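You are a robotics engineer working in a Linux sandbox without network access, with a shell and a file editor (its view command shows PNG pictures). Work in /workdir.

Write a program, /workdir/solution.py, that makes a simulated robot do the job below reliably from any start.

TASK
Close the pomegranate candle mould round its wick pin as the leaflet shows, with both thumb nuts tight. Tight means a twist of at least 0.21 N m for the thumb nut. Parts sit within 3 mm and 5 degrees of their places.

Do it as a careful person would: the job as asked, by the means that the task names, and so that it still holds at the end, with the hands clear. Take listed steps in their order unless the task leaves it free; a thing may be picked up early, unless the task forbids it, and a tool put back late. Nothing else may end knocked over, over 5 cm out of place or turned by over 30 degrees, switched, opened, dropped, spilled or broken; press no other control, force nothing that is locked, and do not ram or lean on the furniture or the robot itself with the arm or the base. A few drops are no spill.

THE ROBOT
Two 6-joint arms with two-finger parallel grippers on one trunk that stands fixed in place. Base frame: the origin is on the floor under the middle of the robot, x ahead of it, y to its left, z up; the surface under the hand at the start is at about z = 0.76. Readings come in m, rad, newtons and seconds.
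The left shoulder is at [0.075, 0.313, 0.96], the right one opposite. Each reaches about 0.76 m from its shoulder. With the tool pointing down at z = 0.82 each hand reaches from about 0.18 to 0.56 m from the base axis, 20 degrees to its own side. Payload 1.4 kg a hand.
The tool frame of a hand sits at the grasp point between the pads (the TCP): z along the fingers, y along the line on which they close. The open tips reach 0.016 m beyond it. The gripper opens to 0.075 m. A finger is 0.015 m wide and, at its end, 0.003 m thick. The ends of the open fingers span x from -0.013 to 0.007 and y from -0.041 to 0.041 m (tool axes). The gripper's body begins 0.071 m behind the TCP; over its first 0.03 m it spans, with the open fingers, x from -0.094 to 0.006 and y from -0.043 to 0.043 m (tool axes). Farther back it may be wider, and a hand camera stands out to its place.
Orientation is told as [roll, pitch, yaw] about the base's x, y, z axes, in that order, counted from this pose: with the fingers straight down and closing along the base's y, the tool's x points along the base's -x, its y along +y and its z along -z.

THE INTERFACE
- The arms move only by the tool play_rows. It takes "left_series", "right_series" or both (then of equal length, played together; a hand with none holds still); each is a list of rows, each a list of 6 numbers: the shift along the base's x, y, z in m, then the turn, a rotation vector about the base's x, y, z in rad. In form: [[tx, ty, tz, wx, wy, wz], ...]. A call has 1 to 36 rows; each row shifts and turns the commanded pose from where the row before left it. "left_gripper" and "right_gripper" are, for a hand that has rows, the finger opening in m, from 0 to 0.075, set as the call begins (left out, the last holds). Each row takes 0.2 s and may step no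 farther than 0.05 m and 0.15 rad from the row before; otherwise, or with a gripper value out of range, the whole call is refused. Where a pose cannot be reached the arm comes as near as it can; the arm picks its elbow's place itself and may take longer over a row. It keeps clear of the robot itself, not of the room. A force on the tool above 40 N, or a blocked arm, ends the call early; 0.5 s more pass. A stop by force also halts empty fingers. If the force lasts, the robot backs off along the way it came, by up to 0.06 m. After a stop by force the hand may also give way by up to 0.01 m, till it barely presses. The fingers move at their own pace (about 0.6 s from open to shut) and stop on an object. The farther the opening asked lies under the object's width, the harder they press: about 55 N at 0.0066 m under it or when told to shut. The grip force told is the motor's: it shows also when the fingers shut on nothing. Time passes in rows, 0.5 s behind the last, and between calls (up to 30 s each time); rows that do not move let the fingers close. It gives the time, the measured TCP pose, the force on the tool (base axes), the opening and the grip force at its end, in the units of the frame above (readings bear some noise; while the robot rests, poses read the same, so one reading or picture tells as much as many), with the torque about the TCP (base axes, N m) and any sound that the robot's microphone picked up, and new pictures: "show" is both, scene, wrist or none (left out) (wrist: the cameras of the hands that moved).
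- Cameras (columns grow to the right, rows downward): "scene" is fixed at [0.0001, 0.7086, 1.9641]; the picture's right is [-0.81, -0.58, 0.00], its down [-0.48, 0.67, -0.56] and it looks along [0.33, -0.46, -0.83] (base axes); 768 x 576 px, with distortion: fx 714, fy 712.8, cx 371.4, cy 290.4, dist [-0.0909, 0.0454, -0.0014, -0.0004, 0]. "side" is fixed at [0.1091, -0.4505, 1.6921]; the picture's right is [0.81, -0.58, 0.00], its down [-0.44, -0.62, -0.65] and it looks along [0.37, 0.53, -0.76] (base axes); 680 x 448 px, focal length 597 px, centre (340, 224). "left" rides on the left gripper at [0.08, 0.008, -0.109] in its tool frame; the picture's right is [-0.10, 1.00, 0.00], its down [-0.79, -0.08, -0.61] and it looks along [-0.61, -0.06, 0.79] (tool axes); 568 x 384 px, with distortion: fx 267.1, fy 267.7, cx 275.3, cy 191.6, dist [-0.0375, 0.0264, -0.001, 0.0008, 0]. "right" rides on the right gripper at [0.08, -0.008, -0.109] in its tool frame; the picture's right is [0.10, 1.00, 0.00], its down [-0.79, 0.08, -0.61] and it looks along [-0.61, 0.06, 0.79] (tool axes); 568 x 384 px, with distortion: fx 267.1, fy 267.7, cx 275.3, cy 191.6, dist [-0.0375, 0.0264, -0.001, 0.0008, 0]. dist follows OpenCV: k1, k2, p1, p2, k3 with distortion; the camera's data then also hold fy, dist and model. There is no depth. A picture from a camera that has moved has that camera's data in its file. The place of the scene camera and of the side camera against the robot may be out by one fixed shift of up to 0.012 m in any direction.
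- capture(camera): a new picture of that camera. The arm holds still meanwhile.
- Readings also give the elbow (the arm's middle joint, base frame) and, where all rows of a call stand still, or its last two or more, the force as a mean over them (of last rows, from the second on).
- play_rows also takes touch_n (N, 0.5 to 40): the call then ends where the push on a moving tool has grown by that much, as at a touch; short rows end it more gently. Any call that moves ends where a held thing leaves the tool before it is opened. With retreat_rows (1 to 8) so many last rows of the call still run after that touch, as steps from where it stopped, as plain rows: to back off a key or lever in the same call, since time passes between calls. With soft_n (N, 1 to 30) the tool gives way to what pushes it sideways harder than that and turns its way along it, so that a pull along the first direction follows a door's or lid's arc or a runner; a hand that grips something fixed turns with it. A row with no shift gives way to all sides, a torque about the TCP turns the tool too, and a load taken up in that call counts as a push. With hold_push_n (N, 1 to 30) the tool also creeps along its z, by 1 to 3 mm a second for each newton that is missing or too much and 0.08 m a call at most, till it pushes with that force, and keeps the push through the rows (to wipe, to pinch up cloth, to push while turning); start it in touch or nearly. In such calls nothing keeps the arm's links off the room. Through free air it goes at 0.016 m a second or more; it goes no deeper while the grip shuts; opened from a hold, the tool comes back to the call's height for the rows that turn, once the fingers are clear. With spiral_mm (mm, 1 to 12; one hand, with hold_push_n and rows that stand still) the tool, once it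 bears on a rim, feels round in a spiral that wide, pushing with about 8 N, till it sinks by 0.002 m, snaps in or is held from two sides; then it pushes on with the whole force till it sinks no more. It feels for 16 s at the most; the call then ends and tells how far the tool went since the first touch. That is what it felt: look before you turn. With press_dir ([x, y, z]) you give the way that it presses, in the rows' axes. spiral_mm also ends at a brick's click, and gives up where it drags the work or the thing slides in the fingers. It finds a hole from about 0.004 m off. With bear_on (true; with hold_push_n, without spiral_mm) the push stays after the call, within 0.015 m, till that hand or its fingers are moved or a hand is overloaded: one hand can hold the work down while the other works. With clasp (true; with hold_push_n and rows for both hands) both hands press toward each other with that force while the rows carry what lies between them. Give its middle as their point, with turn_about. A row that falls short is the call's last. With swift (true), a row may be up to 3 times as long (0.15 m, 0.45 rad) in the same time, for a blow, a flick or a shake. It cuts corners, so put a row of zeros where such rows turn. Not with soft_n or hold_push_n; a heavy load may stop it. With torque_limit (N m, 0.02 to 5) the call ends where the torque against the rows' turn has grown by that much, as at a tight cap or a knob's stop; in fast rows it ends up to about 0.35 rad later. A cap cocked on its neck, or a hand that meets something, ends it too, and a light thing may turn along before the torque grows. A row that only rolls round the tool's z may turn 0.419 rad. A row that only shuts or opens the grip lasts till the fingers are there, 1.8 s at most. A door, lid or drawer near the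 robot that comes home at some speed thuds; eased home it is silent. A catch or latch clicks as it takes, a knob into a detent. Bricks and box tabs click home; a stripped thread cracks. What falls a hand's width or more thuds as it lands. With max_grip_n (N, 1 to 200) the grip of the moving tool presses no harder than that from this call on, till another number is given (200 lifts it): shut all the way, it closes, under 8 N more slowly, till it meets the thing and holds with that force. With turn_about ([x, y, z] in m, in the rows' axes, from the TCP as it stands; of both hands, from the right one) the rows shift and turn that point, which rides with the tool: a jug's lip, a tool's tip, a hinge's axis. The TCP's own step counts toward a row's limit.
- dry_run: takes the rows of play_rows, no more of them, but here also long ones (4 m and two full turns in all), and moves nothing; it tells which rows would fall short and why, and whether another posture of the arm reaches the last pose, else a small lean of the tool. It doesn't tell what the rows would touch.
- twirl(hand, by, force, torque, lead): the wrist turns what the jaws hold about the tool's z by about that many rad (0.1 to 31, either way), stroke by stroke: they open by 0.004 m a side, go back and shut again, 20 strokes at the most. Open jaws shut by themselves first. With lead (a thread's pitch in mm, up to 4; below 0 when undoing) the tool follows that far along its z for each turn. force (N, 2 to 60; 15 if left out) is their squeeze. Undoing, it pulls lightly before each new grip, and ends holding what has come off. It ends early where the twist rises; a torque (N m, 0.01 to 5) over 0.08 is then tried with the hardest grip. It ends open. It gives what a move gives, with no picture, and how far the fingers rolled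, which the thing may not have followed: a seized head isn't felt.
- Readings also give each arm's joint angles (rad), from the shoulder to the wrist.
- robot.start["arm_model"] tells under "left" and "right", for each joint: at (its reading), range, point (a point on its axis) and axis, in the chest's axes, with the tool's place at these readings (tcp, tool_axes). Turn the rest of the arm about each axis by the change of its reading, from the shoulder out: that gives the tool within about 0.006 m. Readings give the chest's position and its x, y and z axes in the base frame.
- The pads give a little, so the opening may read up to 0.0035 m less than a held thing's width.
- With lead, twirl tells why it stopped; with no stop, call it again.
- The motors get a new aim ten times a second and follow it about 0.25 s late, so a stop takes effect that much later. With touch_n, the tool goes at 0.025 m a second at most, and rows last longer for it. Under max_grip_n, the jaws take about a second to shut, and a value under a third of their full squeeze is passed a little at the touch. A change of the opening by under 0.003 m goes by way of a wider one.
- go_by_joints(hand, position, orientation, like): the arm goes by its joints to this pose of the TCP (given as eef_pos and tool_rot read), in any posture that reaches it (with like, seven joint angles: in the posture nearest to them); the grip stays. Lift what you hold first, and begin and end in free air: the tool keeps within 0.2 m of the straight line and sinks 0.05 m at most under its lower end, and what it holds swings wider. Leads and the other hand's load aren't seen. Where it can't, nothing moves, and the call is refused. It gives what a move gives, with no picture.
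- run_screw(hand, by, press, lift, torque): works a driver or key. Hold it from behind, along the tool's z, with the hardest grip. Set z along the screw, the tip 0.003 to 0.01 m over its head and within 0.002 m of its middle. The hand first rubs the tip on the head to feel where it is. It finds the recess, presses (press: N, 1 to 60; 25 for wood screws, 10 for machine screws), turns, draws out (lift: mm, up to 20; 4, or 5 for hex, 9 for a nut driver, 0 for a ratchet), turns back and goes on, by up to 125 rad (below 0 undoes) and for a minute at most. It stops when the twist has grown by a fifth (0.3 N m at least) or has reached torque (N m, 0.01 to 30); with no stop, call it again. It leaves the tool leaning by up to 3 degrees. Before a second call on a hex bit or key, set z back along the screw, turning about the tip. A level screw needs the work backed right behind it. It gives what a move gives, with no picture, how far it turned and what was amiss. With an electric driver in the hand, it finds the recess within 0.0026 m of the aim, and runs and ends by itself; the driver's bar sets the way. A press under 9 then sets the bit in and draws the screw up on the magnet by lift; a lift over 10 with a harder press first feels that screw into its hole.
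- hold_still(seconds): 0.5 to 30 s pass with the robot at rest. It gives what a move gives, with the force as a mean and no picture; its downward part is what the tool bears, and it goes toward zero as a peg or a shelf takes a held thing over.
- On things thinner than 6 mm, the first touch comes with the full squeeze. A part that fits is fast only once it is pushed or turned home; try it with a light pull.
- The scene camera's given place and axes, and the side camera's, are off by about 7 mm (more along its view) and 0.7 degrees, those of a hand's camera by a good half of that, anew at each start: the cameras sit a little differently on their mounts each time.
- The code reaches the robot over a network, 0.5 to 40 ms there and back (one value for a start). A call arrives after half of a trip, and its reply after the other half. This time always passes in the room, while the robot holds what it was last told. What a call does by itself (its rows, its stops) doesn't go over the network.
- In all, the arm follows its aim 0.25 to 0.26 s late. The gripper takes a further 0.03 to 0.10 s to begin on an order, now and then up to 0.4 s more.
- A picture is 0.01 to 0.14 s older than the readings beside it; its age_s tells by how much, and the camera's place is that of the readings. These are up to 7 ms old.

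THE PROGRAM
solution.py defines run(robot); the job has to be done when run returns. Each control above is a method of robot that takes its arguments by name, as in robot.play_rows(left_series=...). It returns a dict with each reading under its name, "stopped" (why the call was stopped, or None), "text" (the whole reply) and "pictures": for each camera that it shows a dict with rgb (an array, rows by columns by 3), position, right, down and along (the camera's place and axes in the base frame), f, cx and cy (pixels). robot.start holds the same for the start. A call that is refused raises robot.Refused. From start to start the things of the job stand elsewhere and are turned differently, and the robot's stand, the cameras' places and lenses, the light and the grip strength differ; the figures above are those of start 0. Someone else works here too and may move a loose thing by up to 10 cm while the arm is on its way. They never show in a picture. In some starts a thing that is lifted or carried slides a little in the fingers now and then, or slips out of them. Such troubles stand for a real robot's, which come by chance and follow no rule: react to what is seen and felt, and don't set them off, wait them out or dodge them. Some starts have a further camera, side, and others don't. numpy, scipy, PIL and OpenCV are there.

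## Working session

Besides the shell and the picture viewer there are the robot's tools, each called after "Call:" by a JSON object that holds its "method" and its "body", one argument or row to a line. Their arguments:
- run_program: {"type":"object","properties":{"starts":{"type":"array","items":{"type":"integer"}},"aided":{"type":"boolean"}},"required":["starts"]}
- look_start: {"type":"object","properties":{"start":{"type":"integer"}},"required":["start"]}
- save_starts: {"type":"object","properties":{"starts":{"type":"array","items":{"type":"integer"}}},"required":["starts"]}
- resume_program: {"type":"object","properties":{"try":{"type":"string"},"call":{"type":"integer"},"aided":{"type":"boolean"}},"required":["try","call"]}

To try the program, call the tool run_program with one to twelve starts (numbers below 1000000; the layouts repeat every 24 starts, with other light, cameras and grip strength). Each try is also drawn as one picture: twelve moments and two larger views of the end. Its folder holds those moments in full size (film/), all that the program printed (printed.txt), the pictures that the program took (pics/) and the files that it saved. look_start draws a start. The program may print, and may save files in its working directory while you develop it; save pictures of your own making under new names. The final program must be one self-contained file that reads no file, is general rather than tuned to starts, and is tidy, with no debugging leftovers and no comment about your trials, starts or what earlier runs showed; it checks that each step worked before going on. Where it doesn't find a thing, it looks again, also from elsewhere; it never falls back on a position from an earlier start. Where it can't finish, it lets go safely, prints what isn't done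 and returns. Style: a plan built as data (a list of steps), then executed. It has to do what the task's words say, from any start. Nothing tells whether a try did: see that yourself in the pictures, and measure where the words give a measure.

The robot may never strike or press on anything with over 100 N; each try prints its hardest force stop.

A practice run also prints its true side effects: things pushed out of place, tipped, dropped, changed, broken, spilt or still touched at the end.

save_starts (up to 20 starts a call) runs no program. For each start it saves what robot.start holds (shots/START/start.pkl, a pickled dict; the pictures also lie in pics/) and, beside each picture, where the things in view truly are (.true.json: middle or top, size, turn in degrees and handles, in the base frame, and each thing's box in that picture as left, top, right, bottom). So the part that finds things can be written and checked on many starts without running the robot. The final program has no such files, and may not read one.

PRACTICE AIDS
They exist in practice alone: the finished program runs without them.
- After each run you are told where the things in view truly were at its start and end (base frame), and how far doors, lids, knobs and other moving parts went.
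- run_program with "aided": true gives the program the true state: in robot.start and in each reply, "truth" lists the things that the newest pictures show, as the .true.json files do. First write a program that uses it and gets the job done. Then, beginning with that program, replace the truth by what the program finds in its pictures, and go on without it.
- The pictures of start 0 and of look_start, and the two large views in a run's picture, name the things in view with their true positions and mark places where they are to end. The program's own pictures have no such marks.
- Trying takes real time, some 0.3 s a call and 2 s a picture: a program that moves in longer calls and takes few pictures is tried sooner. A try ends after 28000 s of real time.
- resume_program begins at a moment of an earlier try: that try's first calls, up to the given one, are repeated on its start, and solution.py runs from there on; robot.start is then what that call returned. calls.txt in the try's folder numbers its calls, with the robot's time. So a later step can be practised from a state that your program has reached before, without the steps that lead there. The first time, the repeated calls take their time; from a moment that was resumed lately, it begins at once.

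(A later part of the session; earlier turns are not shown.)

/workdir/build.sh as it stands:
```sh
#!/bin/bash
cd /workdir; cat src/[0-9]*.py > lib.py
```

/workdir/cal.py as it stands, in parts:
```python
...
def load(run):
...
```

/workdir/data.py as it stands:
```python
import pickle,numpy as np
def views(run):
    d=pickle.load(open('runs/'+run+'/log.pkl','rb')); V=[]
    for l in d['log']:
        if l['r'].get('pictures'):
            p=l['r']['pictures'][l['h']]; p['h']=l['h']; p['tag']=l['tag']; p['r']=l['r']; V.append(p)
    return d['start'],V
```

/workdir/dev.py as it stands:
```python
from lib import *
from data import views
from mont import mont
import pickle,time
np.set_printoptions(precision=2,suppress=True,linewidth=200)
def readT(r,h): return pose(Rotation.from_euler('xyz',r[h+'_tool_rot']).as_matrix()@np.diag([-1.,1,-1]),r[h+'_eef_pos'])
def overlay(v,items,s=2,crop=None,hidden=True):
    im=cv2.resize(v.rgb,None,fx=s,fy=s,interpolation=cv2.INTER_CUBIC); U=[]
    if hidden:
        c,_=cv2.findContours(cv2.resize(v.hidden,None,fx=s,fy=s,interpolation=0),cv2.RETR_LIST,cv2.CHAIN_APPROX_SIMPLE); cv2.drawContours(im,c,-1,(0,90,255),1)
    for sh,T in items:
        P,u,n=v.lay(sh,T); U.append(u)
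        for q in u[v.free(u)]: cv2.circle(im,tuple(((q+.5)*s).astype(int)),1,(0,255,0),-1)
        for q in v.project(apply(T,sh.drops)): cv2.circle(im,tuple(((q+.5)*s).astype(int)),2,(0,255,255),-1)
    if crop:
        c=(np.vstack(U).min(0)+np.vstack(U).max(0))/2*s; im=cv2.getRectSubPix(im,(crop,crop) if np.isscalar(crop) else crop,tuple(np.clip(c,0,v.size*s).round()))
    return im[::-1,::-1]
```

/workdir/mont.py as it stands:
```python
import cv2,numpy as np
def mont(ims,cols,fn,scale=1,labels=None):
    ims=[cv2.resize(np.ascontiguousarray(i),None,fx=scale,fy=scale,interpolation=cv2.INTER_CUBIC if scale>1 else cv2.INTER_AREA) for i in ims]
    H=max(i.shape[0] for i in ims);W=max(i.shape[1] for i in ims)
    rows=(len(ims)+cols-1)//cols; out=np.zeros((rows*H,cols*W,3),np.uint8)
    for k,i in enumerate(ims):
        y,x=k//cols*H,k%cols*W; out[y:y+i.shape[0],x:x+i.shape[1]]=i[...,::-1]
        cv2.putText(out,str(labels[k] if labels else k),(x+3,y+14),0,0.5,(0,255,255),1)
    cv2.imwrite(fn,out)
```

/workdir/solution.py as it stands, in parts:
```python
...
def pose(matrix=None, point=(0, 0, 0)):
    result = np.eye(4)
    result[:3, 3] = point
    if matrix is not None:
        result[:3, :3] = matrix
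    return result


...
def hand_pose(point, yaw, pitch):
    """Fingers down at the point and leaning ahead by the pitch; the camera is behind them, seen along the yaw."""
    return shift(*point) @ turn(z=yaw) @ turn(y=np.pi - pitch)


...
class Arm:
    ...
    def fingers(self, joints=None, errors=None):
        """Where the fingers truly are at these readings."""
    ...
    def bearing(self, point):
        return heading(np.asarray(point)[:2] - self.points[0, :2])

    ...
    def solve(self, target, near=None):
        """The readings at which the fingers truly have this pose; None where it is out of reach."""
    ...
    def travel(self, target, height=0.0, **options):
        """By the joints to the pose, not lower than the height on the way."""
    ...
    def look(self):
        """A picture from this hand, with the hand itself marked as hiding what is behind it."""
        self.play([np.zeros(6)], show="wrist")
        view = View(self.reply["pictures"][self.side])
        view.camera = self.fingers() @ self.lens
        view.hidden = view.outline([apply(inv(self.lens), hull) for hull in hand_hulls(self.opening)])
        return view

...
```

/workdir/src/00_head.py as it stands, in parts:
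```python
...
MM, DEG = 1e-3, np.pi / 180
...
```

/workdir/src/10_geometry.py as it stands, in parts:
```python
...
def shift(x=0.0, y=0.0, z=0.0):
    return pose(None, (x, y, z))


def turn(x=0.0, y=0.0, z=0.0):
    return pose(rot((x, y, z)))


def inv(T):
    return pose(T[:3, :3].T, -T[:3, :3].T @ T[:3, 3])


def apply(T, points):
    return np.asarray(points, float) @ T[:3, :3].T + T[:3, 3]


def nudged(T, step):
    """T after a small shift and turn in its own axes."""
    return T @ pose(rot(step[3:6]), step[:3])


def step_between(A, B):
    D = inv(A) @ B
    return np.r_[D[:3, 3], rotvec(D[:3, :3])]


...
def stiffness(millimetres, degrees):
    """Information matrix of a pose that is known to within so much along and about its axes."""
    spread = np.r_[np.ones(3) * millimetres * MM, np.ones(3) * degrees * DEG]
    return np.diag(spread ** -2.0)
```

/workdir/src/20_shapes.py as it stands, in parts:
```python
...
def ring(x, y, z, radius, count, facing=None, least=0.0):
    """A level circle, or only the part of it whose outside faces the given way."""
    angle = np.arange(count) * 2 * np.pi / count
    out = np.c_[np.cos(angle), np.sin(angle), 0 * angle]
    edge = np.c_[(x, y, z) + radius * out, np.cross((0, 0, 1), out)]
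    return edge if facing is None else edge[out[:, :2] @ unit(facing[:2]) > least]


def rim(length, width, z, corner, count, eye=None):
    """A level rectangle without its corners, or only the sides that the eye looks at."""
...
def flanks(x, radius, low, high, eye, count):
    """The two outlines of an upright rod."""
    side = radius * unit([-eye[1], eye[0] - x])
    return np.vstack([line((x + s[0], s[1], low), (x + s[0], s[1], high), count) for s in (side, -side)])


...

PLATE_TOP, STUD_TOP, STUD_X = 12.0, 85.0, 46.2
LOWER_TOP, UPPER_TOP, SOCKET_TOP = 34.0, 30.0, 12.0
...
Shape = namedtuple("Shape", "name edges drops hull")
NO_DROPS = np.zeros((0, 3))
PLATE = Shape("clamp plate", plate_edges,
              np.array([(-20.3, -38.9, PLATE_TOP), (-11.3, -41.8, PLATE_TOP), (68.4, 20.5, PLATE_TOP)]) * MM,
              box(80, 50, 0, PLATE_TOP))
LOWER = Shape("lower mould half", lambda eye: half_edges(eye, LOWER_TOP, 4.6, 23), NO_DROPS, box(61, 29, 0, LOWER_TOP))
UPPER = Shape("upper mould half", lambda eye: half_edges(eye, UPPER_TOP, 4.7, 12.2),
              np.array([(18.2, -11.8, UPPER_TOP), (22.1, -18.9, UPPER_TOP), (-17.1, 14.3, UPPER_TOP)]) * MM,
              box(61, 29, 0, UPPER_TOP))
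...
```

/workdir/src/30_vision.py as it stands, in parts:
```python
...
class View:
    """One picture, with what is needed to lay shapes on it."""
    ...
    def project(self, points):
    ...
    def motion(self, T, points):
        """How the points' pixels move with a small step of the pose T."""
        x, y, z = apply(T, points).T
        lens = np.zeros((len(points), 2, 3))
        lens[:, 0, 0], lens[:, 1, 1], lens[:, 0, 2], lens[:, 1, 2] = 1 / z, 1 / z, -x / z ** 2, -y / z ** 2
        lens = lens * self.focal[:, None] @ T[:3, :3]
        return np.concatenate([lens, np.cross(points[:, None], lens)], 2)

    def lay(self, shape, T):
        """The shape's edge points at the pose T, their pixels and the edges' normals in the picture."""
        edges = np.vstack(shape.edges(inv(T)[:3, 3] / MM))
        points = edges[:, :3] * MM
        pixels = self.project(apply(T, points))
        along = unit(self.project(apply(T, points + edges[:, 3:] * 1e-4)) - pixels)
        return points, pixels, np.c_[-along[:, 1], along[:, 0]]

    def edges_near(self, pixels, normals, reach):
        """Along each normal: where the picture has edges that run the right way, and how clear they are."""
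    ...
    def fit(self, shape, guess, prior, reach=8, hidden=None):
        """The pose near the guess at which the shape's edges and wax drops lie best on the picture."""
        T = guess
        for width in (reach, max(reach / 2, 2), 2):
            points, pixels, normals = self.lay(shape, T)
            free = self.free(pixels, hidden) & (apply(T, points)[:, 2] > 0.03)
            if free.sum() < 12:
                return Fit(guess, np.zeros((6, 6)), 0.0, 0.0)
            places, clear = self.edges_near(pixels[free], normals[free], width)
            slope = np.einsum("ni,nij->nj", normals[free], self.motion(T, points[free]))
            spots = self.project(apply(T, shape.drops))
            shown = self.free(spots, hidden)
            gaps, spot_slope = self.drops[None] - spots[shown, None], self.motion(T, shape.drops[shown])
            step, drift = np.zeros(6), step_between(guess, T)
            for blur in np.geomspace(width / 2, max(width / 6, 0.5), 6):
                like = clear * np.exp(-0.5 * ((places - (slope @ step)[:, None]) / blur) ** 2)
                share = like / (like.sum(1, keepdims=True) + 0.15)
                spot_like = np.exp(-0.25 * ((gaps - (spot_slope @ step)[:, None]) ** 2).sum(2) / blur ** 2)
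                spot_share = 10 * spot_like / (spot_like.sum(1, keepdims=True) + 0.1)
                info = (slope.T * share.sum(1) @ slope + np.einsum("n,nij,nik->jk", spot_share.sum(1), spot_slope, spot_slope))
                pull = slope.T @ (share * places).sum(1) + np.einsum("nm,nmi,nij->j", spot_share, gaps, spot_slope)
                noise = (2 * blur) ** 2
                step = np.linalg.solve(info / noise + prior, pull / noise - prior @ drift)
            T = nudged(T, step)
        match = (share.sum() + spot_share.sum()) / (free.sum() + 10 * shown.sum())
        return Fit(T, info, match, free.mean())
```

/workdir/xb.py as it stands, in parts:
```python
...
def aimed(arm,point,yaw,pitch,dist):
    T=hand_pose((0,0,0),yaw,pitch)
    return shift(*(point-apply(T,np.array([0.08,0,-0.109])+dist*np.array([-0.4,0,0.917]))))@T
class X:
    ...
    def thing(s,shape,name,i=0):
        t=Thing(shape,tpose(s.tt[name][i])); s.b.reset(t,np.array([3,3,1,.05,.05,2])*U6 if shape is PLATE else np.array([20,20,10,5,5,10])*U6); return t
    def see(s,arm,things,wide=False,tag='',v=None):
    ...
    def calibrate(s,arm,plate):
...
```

Call:
{"method": "run_program", "body": {
  "starts": [3],
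  "aided": true
}}

```text
start 3: the program ran to its end; ended at 86 s after 66 calls; force stops 0; side effects: none; picture: runs/010_start3/film.png
truly, at the start (base frame, m): mould clamp plate middle [0.455, 0.069, 0.803], turned -92.0 degrees; lower mould half middle [0.406, 0.265, 0.786], turned -16.0 degrees; wick pin middle [0.573, 0.321, 0.816], turned -77.0 degrees; upper mould half middle [0.482, -0.105, 0.784], turned -56.0 degrees; thumb nut middle [0.574, -0.287, 0.778], turned 34.0 degrees; thumb nut middle [0.507, -0.228, 0.778], turned -101.0 degrees; sponge middle [0.225, -0.58, 0.776]; craft stick middle [0.47, 0.535, 0.761], turned -92.0 degrees; craft stick middle [0.483, 0.524, 0.761], turned -92.0 degrees; craft stick middle [0.497, 0.541, 0.761], turned -90.0 degrees; craft stick middle [0.512, 0.519, 0.761], turned -88.0 degrees; trivet middle [0.45, -0.66, 0.769], turned -85.0 degrees; candle snuffer middle [0.257, -0.72, 0.775], turned 174.0 degrees; craft stick middle [0.537, 0.547, 0.761], turned -81.0 degrees; lower mould board middle [0.514, 0.306, 0.775], turned -77.0 degrees; steel wax pitcher middle [0.613, -0.476, 0.808], turned 60.0 degrees
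truly, at the end (base frame, m): mould clamp plate middle [0.455, 0.069, 0.803], turned -92.0 degrees; lower mould half middle [0.455, 0.07, 0.791], turned -92.0 degrees; wick pin middle [0.573, 0.321, 0.816], turned -77.0 degrees; upper mould half middle [0.482, -0.105, 0.784], turned -56.0 degrees; thumb nut middle [0.574, -0.287, 0.778], turned 34.0 degrees; thumb nut middle [0.507, -0.228, 0.778], turned -101.0 degrees; sponge middle [0.225, -0.58, 0.776]; lower mould board middle [0.514, 0.306, 0.775], turned -77.0 degrees; upper mould board middle [0.513, -0.211, 0.764], turned -103.0 degrees; mould leaflet middle [0.794, 0.096, 0.893], turned -89.0 degrees; trivet middle [0.45, -0.66, 0.769], turned -85.0 degrees; candle snuffer middle [0.257, -0.72, 0.775], turned 174.0 degrees; steel wax pitcher middle [0.613, -0.476, 0.808], turned 60.0 degrees
 w 57.7 56.1  []
   held m0.79 [ 0.65 -0.34 -0.77  0.04 -0.37  0.36]
   held m0.78 [ 0.16  0.1  -2.33 -0.04 -0.56 -0.04]
  see l clamp a m0.87 s0.16 [-0.21  0.78 -0.75  0.28  0.08  0.01] post [-0.17  0.82 -0.37  0.19  0.    0.01]
   held m0.77 [ 0.13 -0.08 -0.14 -0.08  0.06 -0.02]
  see l clamp b m0.75 s0.59 [-2.14  0.63  1.98  0.13 -0.   -0.18] post [-1.96  0.72  1.43  0.26  0.06 -0.08]
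   hover lag [-0.69 -2.83 -1.44 -0.68  0.02  0.47] F [-4.6  2.8 -3.7] T [ 0.   -0.02  0.02] w 57.7 56.2  []
   held m0.76 [ 0.12 -0.08 -0.12 -0.08 -0.28  0.11]
  see l clamp c m0.00 s0.00 [ 0.  0.  0.  0. -0. -0.] post [ 0.  0.  0.  0. -0. -0.]
   hover lag [ 0.44  0.07  0.54 -0.11 -0.06  0.14] F [-0.9  0.2 -2.8] T [-0.03  0.   -0.03] w 57.7 55.4  []
   dz74 lag [-1.24  0.86 -0.07  0.22  0.32  0.03] F [ 2.9 -1.8 -1. ] T [ 0.    0.01 -0.02] w 57.7 56.2  []
   dz72 lag [-0.75  0.95  0.81  0.11  0.27  0.14] F [ 2.  -0.8 -1.7] T [-0.01 -0.02 -0.02] w 57.7 56.1  []
   dz70 lag [-1.25  0.96 -0.47  0.11  0.32  0.14] F [ 3.4 -2.1 -2.4] T [-0.04  0.02  0.06] w 57.7 55.9  []
   dz68 lag [-1.06  0.87 -0.78  0.1   0.27  0.03] F [-1.1  1.  -2.3] T [0.01 0.02 0.01] w 57.7 55.2  []
   dz66 lag [-0.88  0.57 -0.79 -0.01  0.27  0.03] F [ 0.5 -0.4 -2.1] T [0.02 0.02 0.02] w 57.7 56.5  []
   dz62 lag [-0.71  1.08 -0.28 -0.01  0.27  0.15] F [ 1.3  0.2 -1.3] T [-0.01  0.02  0.02] w 57.7 56.3  []
   held m0.76 [-0.   -0.06 -0.03 -0.09  0.02 -0.01]
  see l clamp d m0.87 s0.08 [ 0.5  -0.47 -0.67  0.   -0.16 -0.09] post [ 0.32 -0.24 -0.21 -0.03 -0.07  0.03]
   dz50 lag [-0.32  0.61  0.54  0.09  0.32 -0.01] F [ 0.4 -0.4 -1.1] T [ 0.    0.03 -0.03] w 57.7 55.9  []
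   dz30 lag [-0.67  0.36  1.67  0.09  0.2  -0.02] F [-0.1 -0.2 -0.7] T [-0.01  0.02 -0.03] w 57.7 55.4  []
   dz10 lag [-0.69 -0.02  1.02  0.08  0.31 -0.01] F [ 0.1  0.2 -1.5] T [-0.02 -0.01  0.  ] w 57.7 55.9  []
   dz2 lag [-0.7   0.59  1.65  0.08  0.19  0.1 ] F [ 0.   0.  -0.5] T [ 0.    0.02 -0.01] w 57.7 55.5  []
   dz-2 lag [-0.5   0.68  2.23 -0.03  0.19  0.1 ] F [ 0.3 -0.8  2.5] T [-0.07 -0.03 -0.04] w 57.7 56.0  []
   dz-5 lag [-0.4   0.78  4.54  0.08  0.19  0.1 ] F [ 0.6 -0.9  6.8] T [-0.38 -0.14 -0.04] w 57.7 55.8  []
   held m0.51 [-0.33  0.22  0.26  0.4   0.   -0.12]
  see l clamp e m0.82 s0.21 [ 0.6  -0.06 -2.36 -0.14  1.11 -0.32] post [ 0.63  0.05 -1.13  0.06  0.05 -0.1 ]
   T mould clamp plate [0.455, 0.069, 0.803] -92.0 0
   T lower mould half [0.455, 0.07, 0.791] -92.0 0
   T upper mould half [0.482, -0.105, 0.784] -56.0 0
```

```bash
cd /workdir && ls runs/010_start3; cat > mo.py <<'EOF'
import sys,glob,cv2
from mont import mont
run=glob.glob('runs/'+sys.argv[1]+'*')[0]; fs=sorted(glob.glob(run+'/o*.jpg'))
sel=[f for f in fs if len(sys.argv)<5 or any(k in f.split('/')[-1] for k in sys.argv[4:])]
mont([cv2.imread(f)[...,::-1] for f in sel],int(sys.argv[2]),'v/a.png',float(sys.argv[3]),[f.split('/')[-1][:-4] for f in sel])
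EOF
python3 mo.py 010 2 0.7 _a _b _c _e
```

```text
calls.txt
film
film.png
o01_pick.jpg
o02_pick.jpg
o03_pick.jpg
o04_pick.jpg
o05_held.jpg
o06_a.jpg
o07_b.jpg
o08_c.jpg
o09_d.jpg
o10_e.jpg
pics
printed.txt
solution.py
```

View /workdir/v/a.png

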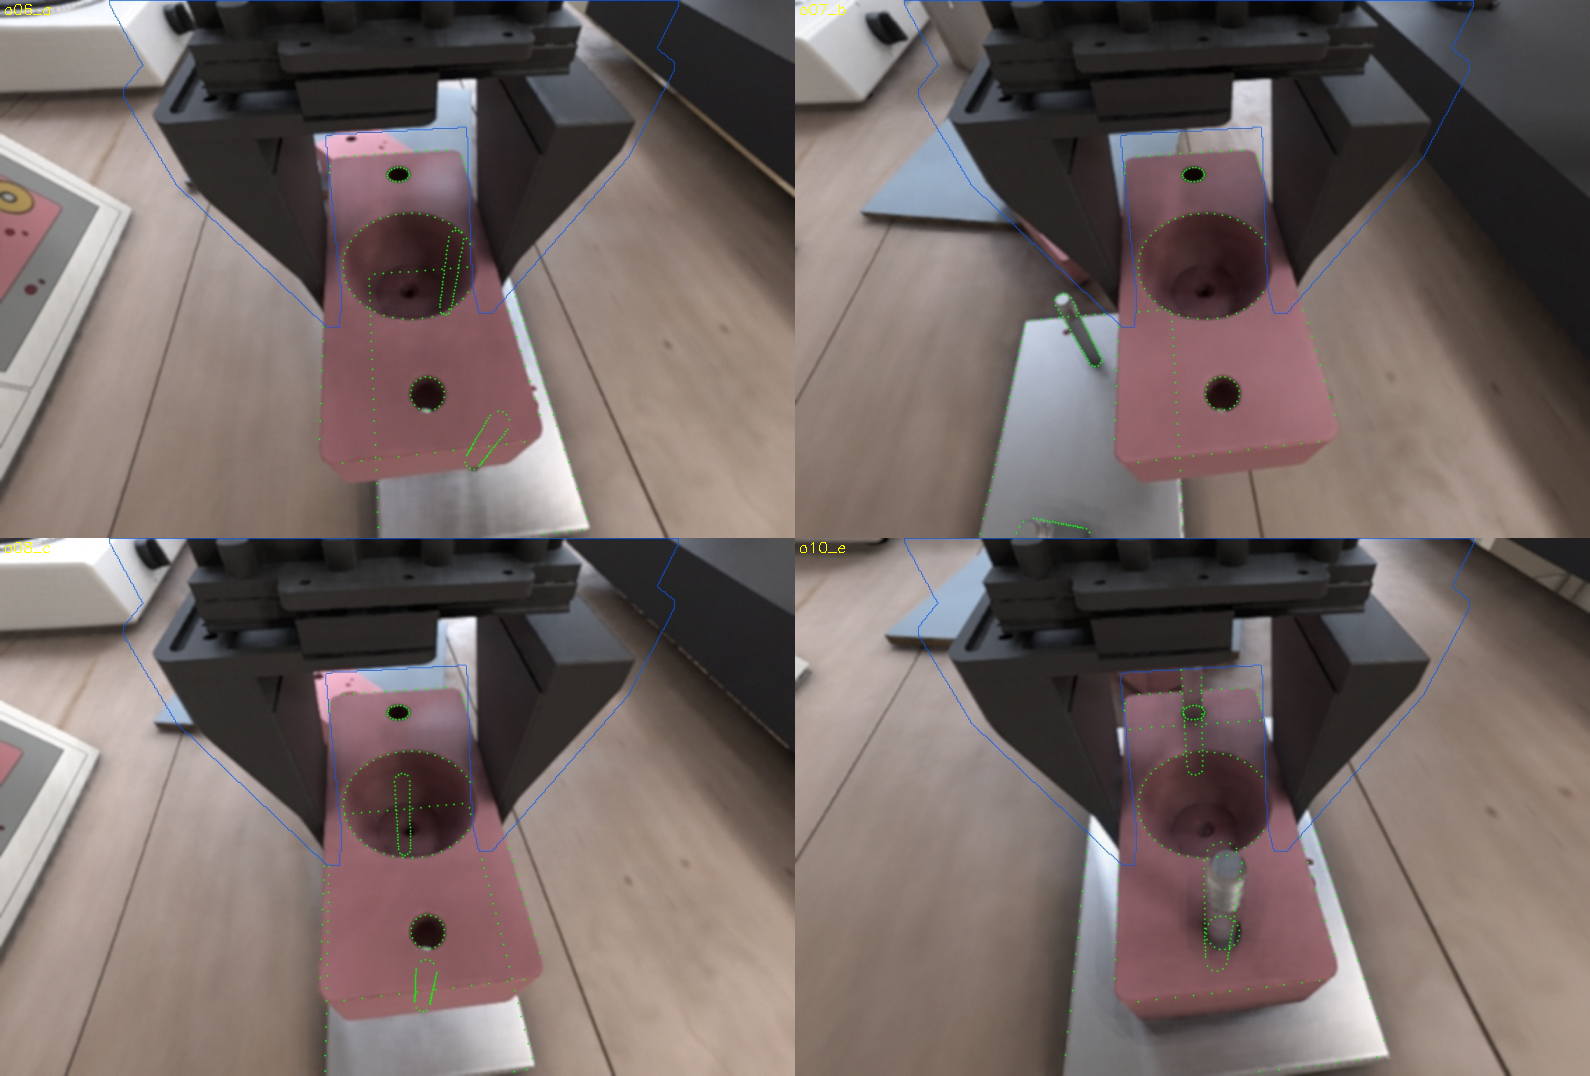

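```bash
cd /workdir && sed -i 's/PLATE_TOP, STUD_TOP, STUD_X = 12.0, 85.0, 46.2/PLATE_TOP, STUD_TOP, STUD_X = 14.0, 85.0, 46.2/' src/20_shapes.py && cat > x2.py <<'EOF'
def run(robot):
    x=X(robot); L=x.A['left']; R=x.A['right']; out=[]
    plate=x.thing(PLATE,'mould clamp plate'); low=x.thing(LOWER,'lower mould half'); up=x.thing(UPPER,'upper mould half')
    def views(arm,name,i,zmin,dist,half=None):
        t=x.tt[name][i]; c=np.array(t['centre']); az=arm.bearing(c)
        if 'pin' in name: c[2]-=.015
        for dy,pitch,dd in ((0,.0,0),(-1,.2,0),(1,.2,0),(.4,.6,.0),(-.5,.7,0.01),(0,-.25,0)):
            for extra in np.arange(0,.6,.1):
                T=aimed(arm,c,az+dy,pitch+extra,dist+dd); T[2,3]=max(T[2,3],zmin)
                if arm.solve(T) is not None: break
            else: continue
            arm.travel(T,.89); v=arm.look()
            if half: x.see(arm,[half],v=v)
            out.append(dict(name=name,i=i,t=t,pic=arm.reply['pictures'][arm.side],cam=arm.fingers()@arm.lens,hidden=v.hidden,pose=half and half.pose))
    def home(arm): arm.travel(hand_pose((.28,.42*(1 if arm is L else -1),1),0,0),.95)
    x.calibrate(L,plate)
    L.travel(aimed(L,low.pose[:3,3],L.bearing(low.pose[:3,3]),.3,.22),.92); x.see(L,[low],True)
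    views(L,'lower mould half',0,.84,.13,low); views(L,'wick pin',0,.88,.18); views(L,'mould clamp plate',0,.88,.16,plate); home(L)
    x.calibrate(R,plate)
    R.travel(aimed(R,up.pose[:3,3],R.bearing(up.pose[:3,3]),.3,.22),.92); x.see(R,[up],True)
    views(R,'upper mould half',0,.84,.13,up)
    for i in (0,1): views(R,'thumb nut',i,.82,.14)
    pickle.dump(out,open('geo.pkl','wb'))
EOF
sh build.sh; cat lib.py xb.py x2.py > solution.py
```

```text
(no output)
```

Call:
{"method": "run_program", "body": {
  "starts": [19],
  "aided": true
}}

```text
start 19: the program ran to its end; ended at 222 s after 95 calls; force stops 0; side effects: none; picture: runs/011_start19/film.png
truly, at the start (base frame, m): mould clamp plate middle [0.457, 0.02, 0.803], turned -84.0 degrees; lower mould half middle [0.417, 0.198, 0.786], turned 30.0 degrees; wick pin middle [0.595, 0.258, 0.816], turned -92.0 degrees; upper mould half middle [0.482, -0.179, 0.784], turned -112.0 degrees; thumb nut middle [0.506, -0.275, 0.778], turned 102.0 degrees; thumb nut middle [0.585, -0.274, 0.778], turned -161.0 degrees; sponge middle [0.225, -0.63, 0.776]; craft stick middle [0.47, 0.485, 0.761], turned -92.0 degrees; craft stick middle [0.483, 0.474, 0.761], turned -92.0 degrees; craft stick middle [0.497, 0.491, 0.761], turned -90.0 degrees; craft stick middle [0.512, 0.469, 0.761], turned -88.0 degrees; trivet middle [0.45, -0.71, 0.769], turned -85.0 degrees; candle snuffer middle [0.257, -0.77, 0.775], turned 174.0 degrees; craft stick middle [0.537, 0.497, 0.761], turned -81.0 degrees; upper mould board middle [0.507, -0.266, 0.764], turned -91.0 degrees; kitchen scale tare button middle [0.164, 0.775, 0.779], slid to -0.0 (shut 0.0, open 0.002)
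truly, at the end (base frame, m): mould clamp plate middle [0.457, 0.02, 0.803], turned -84.0 degrees; lower mould half middle [0.417, 0.198, 0.786], turned 30.0 degrees; wick pin middle [0.595, 0.258, 0.816], turned -92.0 degrees; upper mould half middle [0.48, -0.181, 0.784], turned -112.0 degrees; thumb nut middle [0.506, -0.275, 0.778], turned 102.0 degrees; thumb nut middle [0.511, -0.327, 0.778], turned -133.0 degrees; upper mould board middle [0.507, -0.266, 0.764], turned -91.0 degrees; steel wax pitcher middle [0.613, -0.526, 0.808], turned 60.0 degrees; left hot plate heat dial middle [0.723, -0.495, 0.803], turned to 210.0 degrees (shut 210.0, open 0.0); mould leaflet middle [0.811, -0.112, 0.893], turned -89.0 degrees; craft stick middle [0.47, 0.485, 0.761], turned -92.0 degrees; craft stick middle [0.483, 0.474, 0.761], turned -92.0 degrees; craft stick middle [0.497, 0.491, 0.761], turned -90.0 degrees; craft stick middle [0.512, 0.469, 0.761], turned -88.0 degrees; craft stick middle [0.537, 0.497, 0.761], turned -81.0 degrees; lower mould board middle [0.534, 0.259, 0.775], turned -92.0 degrees
truly, parts that move: kitchen scale tare button slides from 0 (shut) to 2 (open) mm: -0 at the start, -0 to -0 on the way, -0 at the end; left hot plate heat dial turns from 210 (shut) to 0 (open) degrees: 210 at the start, 210 to 210 on the way, 210 at the end
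6  0.41 -0.19 -0.01] post [ 0.39 -0.38 -0.51  0.06 -0.08  0.01]
  see l lower  m0.81 s0.90 [-0.54  0.35 -0.65  0.36 -0.08  0.29] post [-0.53  0.28 -0.61  0.23 -0.05  0.17]
  see l lower  m0.82 s0.99 [-0.25  0.49 -1.01  0.14  0.07  0.47] post [-0.25  0.5  -0.88  0.1   0.16  0.17]
  see l lower  m0.83 s0.96 [-1.21 -0.02  0.38 -0.36 -0.08 -0.38] post [-1.11  0.19  0.37 -0.01  0.04 -0.23]
  see l clamp  m0.76 s0.89 [-0.48  0.07 -0.3  -0.26  0.02  0.15] post [-0.44  0.06 -0.23 -0.11  0.05  0.1 ]
  see l clamp  m0.77 s0.87 [ 2.67 -1.74 -0.34  0.36 -0.1  -0.28] post [ 2.22 -1.54 -0.03  0.06 -0.24 -0.17]
  see l clamp  m0.73 s0.90 [-0.51  1.95 -0.44  0.53 -0.11  0.09] post [-0.45  1.73 -0.24  0.38 -0.04  0.07]
  see l clamp  m0.75 s0.83 [-0.58 -1.71 -0.72 -0.2   0.15 -0.05] post [-0.54 -1.53 -0.65 -0.22  0.11 -0.05]
  see l clamp  m0.75 s0.74 [-0.02 -0.22 -1.53 -0.18  0.02  0.38] post [-0.25 -0.25 -1.13 -0.12  0.1   0.23]
  see l clamp  m0.76 s0.89 [ 1.59 -0.61  0.18 -0.23 -0.08 -0.2 ] post [ 1.44 -0.53  0.14 -0.15 -0.17 -0.11]
fingers 0.8115191396678196
  see r clamp  m0.66 s0.96 [  7.32  -6.34 -18.13  -1.93  -2.64   0.39] post [  7.31  -6.33 -18.15  -1.9   -2.6    0.39]
  see r clamp  m0.70 s0.88 [-0.53 -0.64 -0.16  0.27 -0.18  0.08] post [-0.46 -0.64 -0.07  0.22 -0.15  0.06]
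  see r clamp  m0.76 s0.96 [-3.45 -1.95  0.68 -0.27  0.6   0.37] post [-3.34 -1.76  0.4  -0.14  0.54  0.23]
  see r clamp  m0.76 s0.98 [-0.5  -0.14  0.6  -0.05  0.05  0.09] post [-0.48 -0.08  0.55 -0.03  0.05  0.06]
  see r clamp  m0.65 s0.86 [-0.08 -0.34 -0.09 -0.33 -0.09 -0.05] post [-0.08 -0.31 -0.07 -0.19 -0.03 -0.03]
errors [-0.71 -1.71 -0.7  -0.13 -1.07 -2.69 -0.49  1.14  0.74  0.13  1.24 -0.06 -0.5  -0.49  0.02 -0.09 -0.    0.09 -0.07 -0.02]
  see r upper  m0.81 s0.96 [ 1.48  1.53  1.81  0.17 -0.43 -1.04] post [ 1.48  1.53  1.8   0.17 -0.43 -1.04]
  see r upper  m0.80 s0.91 [ 1.96 -3.02 -1.62 -0.32 -0.44  1.07] post [ 1.84 -2.81 -1.66 -0.07 -0.29  0.84]
  see r upper  m0.78 s0.96 [ 3.04  1.31 -1.49  0.4  -0.3  -0.04] post [ 2.81  1.12 -1.17  0.32 -0.21  0.02]
  see r upper  m0.81 s0.74 [-0.11 -1.01 -0.57  0.16  0.45  0.7 ] post [-0.02 -0.94 -0.42  0.1   0.33  0.44]
  see r upper  m0.80 s0.74 [ 1.61 -0.9  -0.57 -0.47  0.23 -0.1 ] post [ 1.29 -0.67 -0.74 -0.19  0.18 -0.06]
  see r upper  m0.79 s0.96 [ 1.1   0.59  0.62 -0.01 -0.21 -0.27] post [ 1.01  0.58  0.57  0.01 -0.16 -0.12]
  see r upper  m0.80 s0.91 [ 0.97 -0.06  0.74 -0.48 -0.26  0.07] post [ 0.78  0.16  0.48 -0.04 -0.12  0.08]
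```

```bash
cd /workdir && cat > g1.py <<'EOF'
from dev import *
G=pickle.load(open('runs/011_start19/geo.pkl','rb'))
import sys
ims=[]
for g in G:
    if not any(k in g['name'] for k in sys.argv[3:]): continue
    v=View(g['pic']); c=np.array(g['t']['centre']); 
    u=v.project(apply(inv(g['cam']),c)); n=int(sys.argv[1])
    ims.append(cv2.getRectSubPix(v.rgb,(n,n),tuple(np.round(u)))[::-1,::-1])
mont(ims,6,'v/a.png',float(sys.argv[2]))
EOF
python3 g1.py 130 2.1 pin nut lower upper
```

```text
(no output)
```

View /workdir/v/a.png

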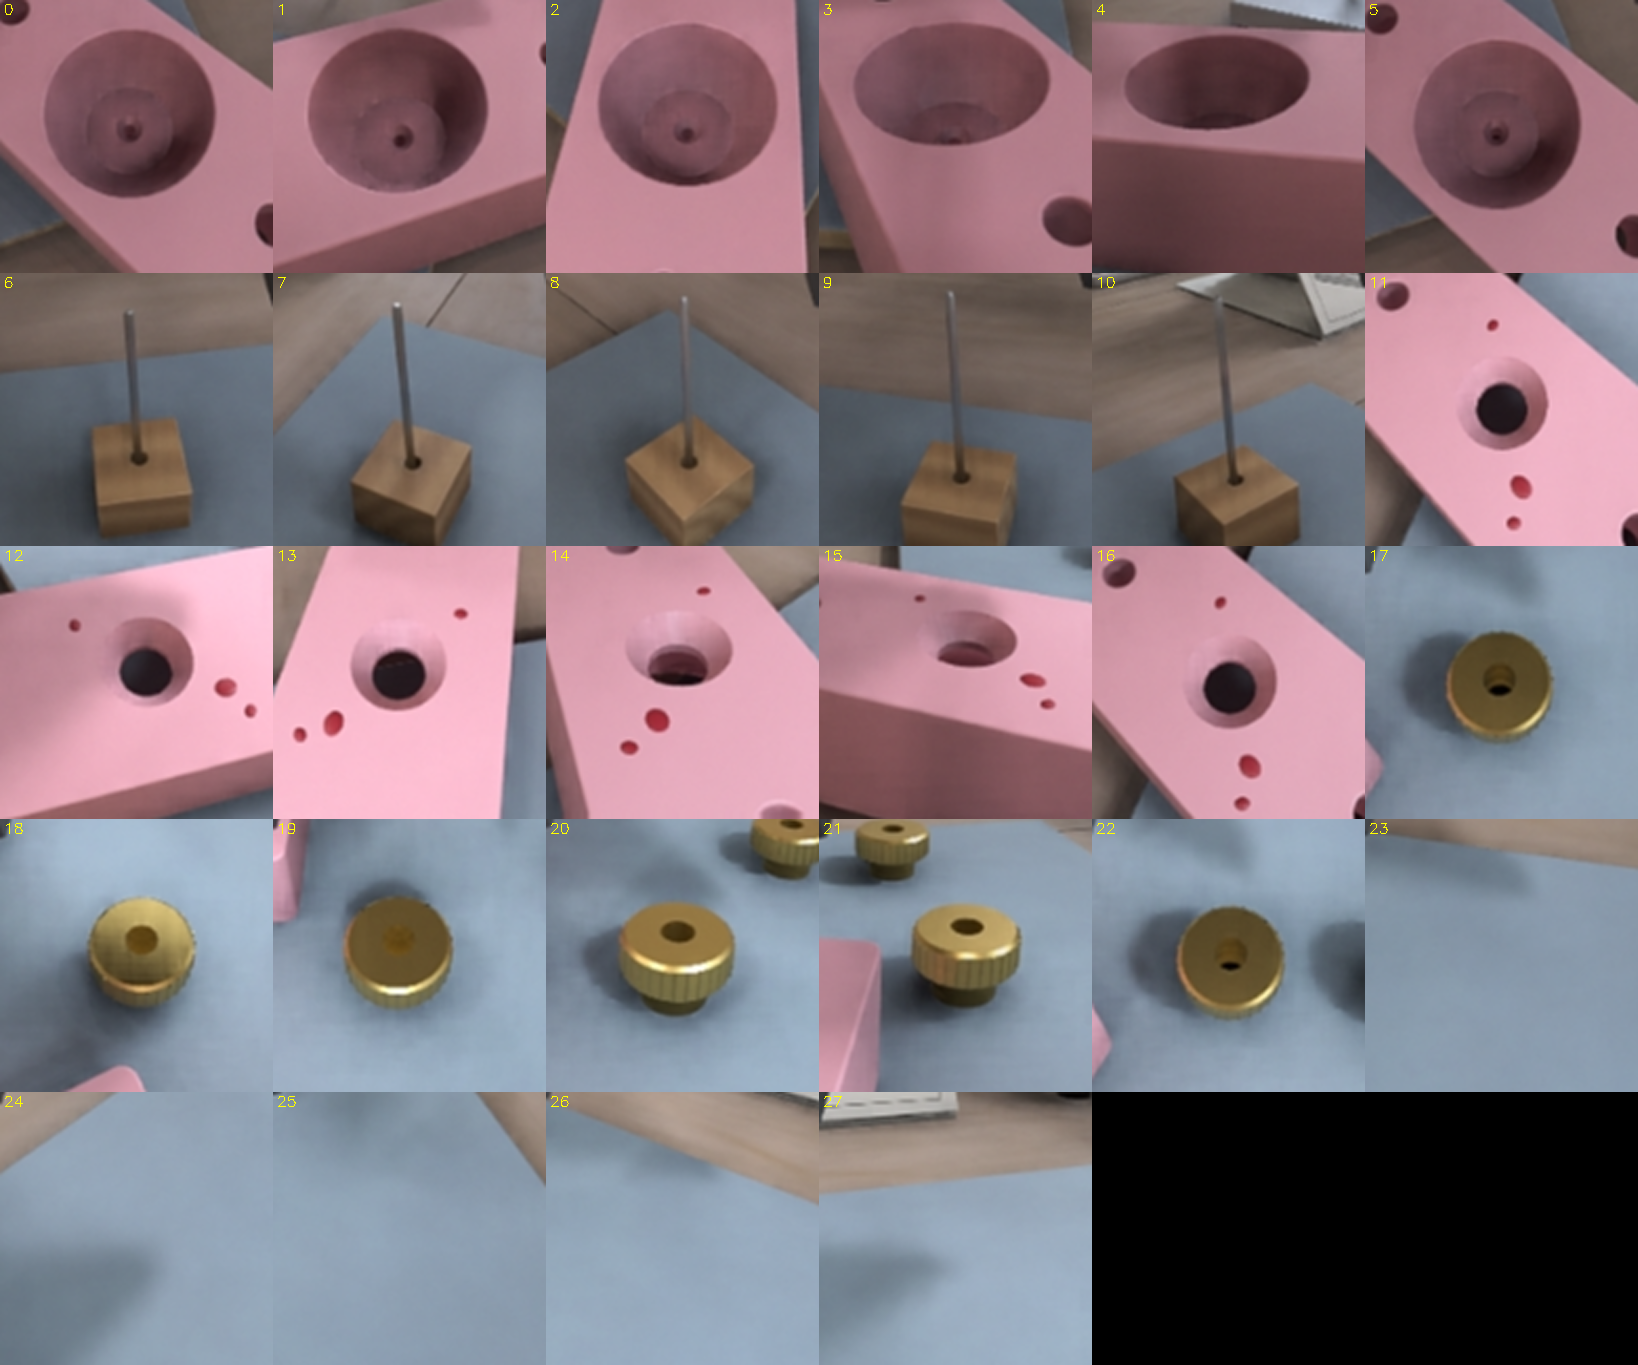

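```bash
cd /workdir && cat > g2.py <<'EOF'
from dev import *
from scipy.optimize import least_squares
G=pickle.load(open('runs/011_start19/geo.pkl','rb'))
def nut(d):
    hole,r,top,low,boss,rt=d
    def e(eye):
        E=[ring(0,0,18,hole,16),ring(0,0,top,r,40,-eye,-0.0),ring(0,0,low,r,40,eye,0.1)]
        b=ring(0,0,0,boss,24,eye,0.0); s=(low-b[:,2])/(eye[2]-b[:,2]); vis=norm(b[:,:2]+s[:,None]*(eye[:2]-b[:,:2]),axis=1)>15
        return E+[b[vis]]
    return Shape('n',e,NO_DROPS,None)
def holder(d):
    w,top,hole=d[:3]
    return Shape('h',lambda eye:[rim(w,w,top,2,10),rim(w,w,0,2,8,eye),ring(0,0,top,hole,12,eye,-.6),flanks(0,d[3],top+4,d[4]-2,eye,12),ring(0,0,d[4],1.2,8,-eye,.5)],NO_DROPS,None)
ims=[]
for name,mk,d0,z0 in(('thumb nut',nut,[4,13.8,17,8,8,12],.769),('wick pin',holder,[15,22,2.6,1.5,89],.769)):
    V=[(View(g['pic']),g) for g in G if g['name']==name and g['i']==0]; d=np.array(d0,float)
    Ts=[inv(g['cam'])@shift(*g['t']['centre'][:2],z0)@turn(z=g['t']['yaw']*DEG) for v,g in V]; T0=list(Ts)
    Ts=[v.fit(mk(d),T,stiffness(1.5,.4),8).pose for (v,g),T in zip(V,Ts)]
    for it in range(5):
        obs=[]
        for (v,g),T in zip(V,Ts):
            P,u,n=v.lay(mk(d),T); t,c=v.edges_near(u,n,3); j=(c*np.exp(-t*t/8)).argmax(1); i=np.arange(len(u))
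            D=[]
            for k in range(len(d)):
                u2=v.lay(mk(d+1e-3*np.eye(len(d))[k]),T)[1]; D.append(((u2-u)*n).sum(1)/1e-3 if len(u2)==len(u) else 0*i)
            obs.append((t[i,j],c[i,j]>.3,np.einsum('ni,nij->nj',n,v.motion(T,P)),np.array(D).T))
        N=len(d); sp=np.r_[[1.2*MM]*3,[.3*DEG]*2,2*DEG]
        def f(x): return np.concatenate([(J@(x[N+6*k:N+6*k+6]*sp)+D@x[:N]-t)[m] for k,(t,m,J,D) in enumerate(obs)]+[x[:N]*.05]+[(step_between(T0[k],Ts[k])/sp+x[N+6*k:N+6*k+6]) for k in range(len(V))])
        r=least_squares(f,np.zeros(N+6*len(V)),loss='soft_l1',f_scale=.5); d+=r.x[:N]; Ts=[nudged(T,r.x[N+6*k:N+6*k+6]*sp) for k,T in enumerate(Ts)]
    print(name,d,np.median(abs(r.fun)))
    for (v,g),T,t0 in zip(V,Ts,T0):
        print(step_between(t0,T)/np.r_[[MM]*3,[DEG]*3]); ims.append(overlay(v,[(mk(d),T)],4 if 'nut' in name else 2,280,False))
mont(ims,6,'v/a.png',1)
EOF
python3 g2.py
```

```text
thumb nut [ 4.27 14.04 17.04  8.86  9.07 12.  ] 0.15187773524116777
[ 0.74  2.34 -0.65  0.01  0.03 -0.01]
[-0.23  1.76  0.35 -0.01 -0.01 -0.01]
[ 0.93  2.82 -0.19  0.04  0.04  0.  ]
[ 0.89  2.86 -0.05 -0.03  0.   -0.  ]
[-1.29  2.48  0.53 -0.06  0.04  0.01]
[-0.63  2.75 -1.67  0.01  0.02 -0.01]
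wick pin [15.89 21.12  2.82  1.41 87.92] 0.19393648885248635
[ 0.53 -0.07 -0.16  0.01 -0.97 -0.88]
[ 0.43  0.21 -0.3  -1.66 -0.06 -0.93]
[ 0.23  1.22  0.34  0.    0.62 -0.69]
[ 1.11 -1.14 -0.07  0.02 -0.02 -0.8 ]
[-0.07 -1.   -1.35 -0.52 -0.75 -0.61]
```

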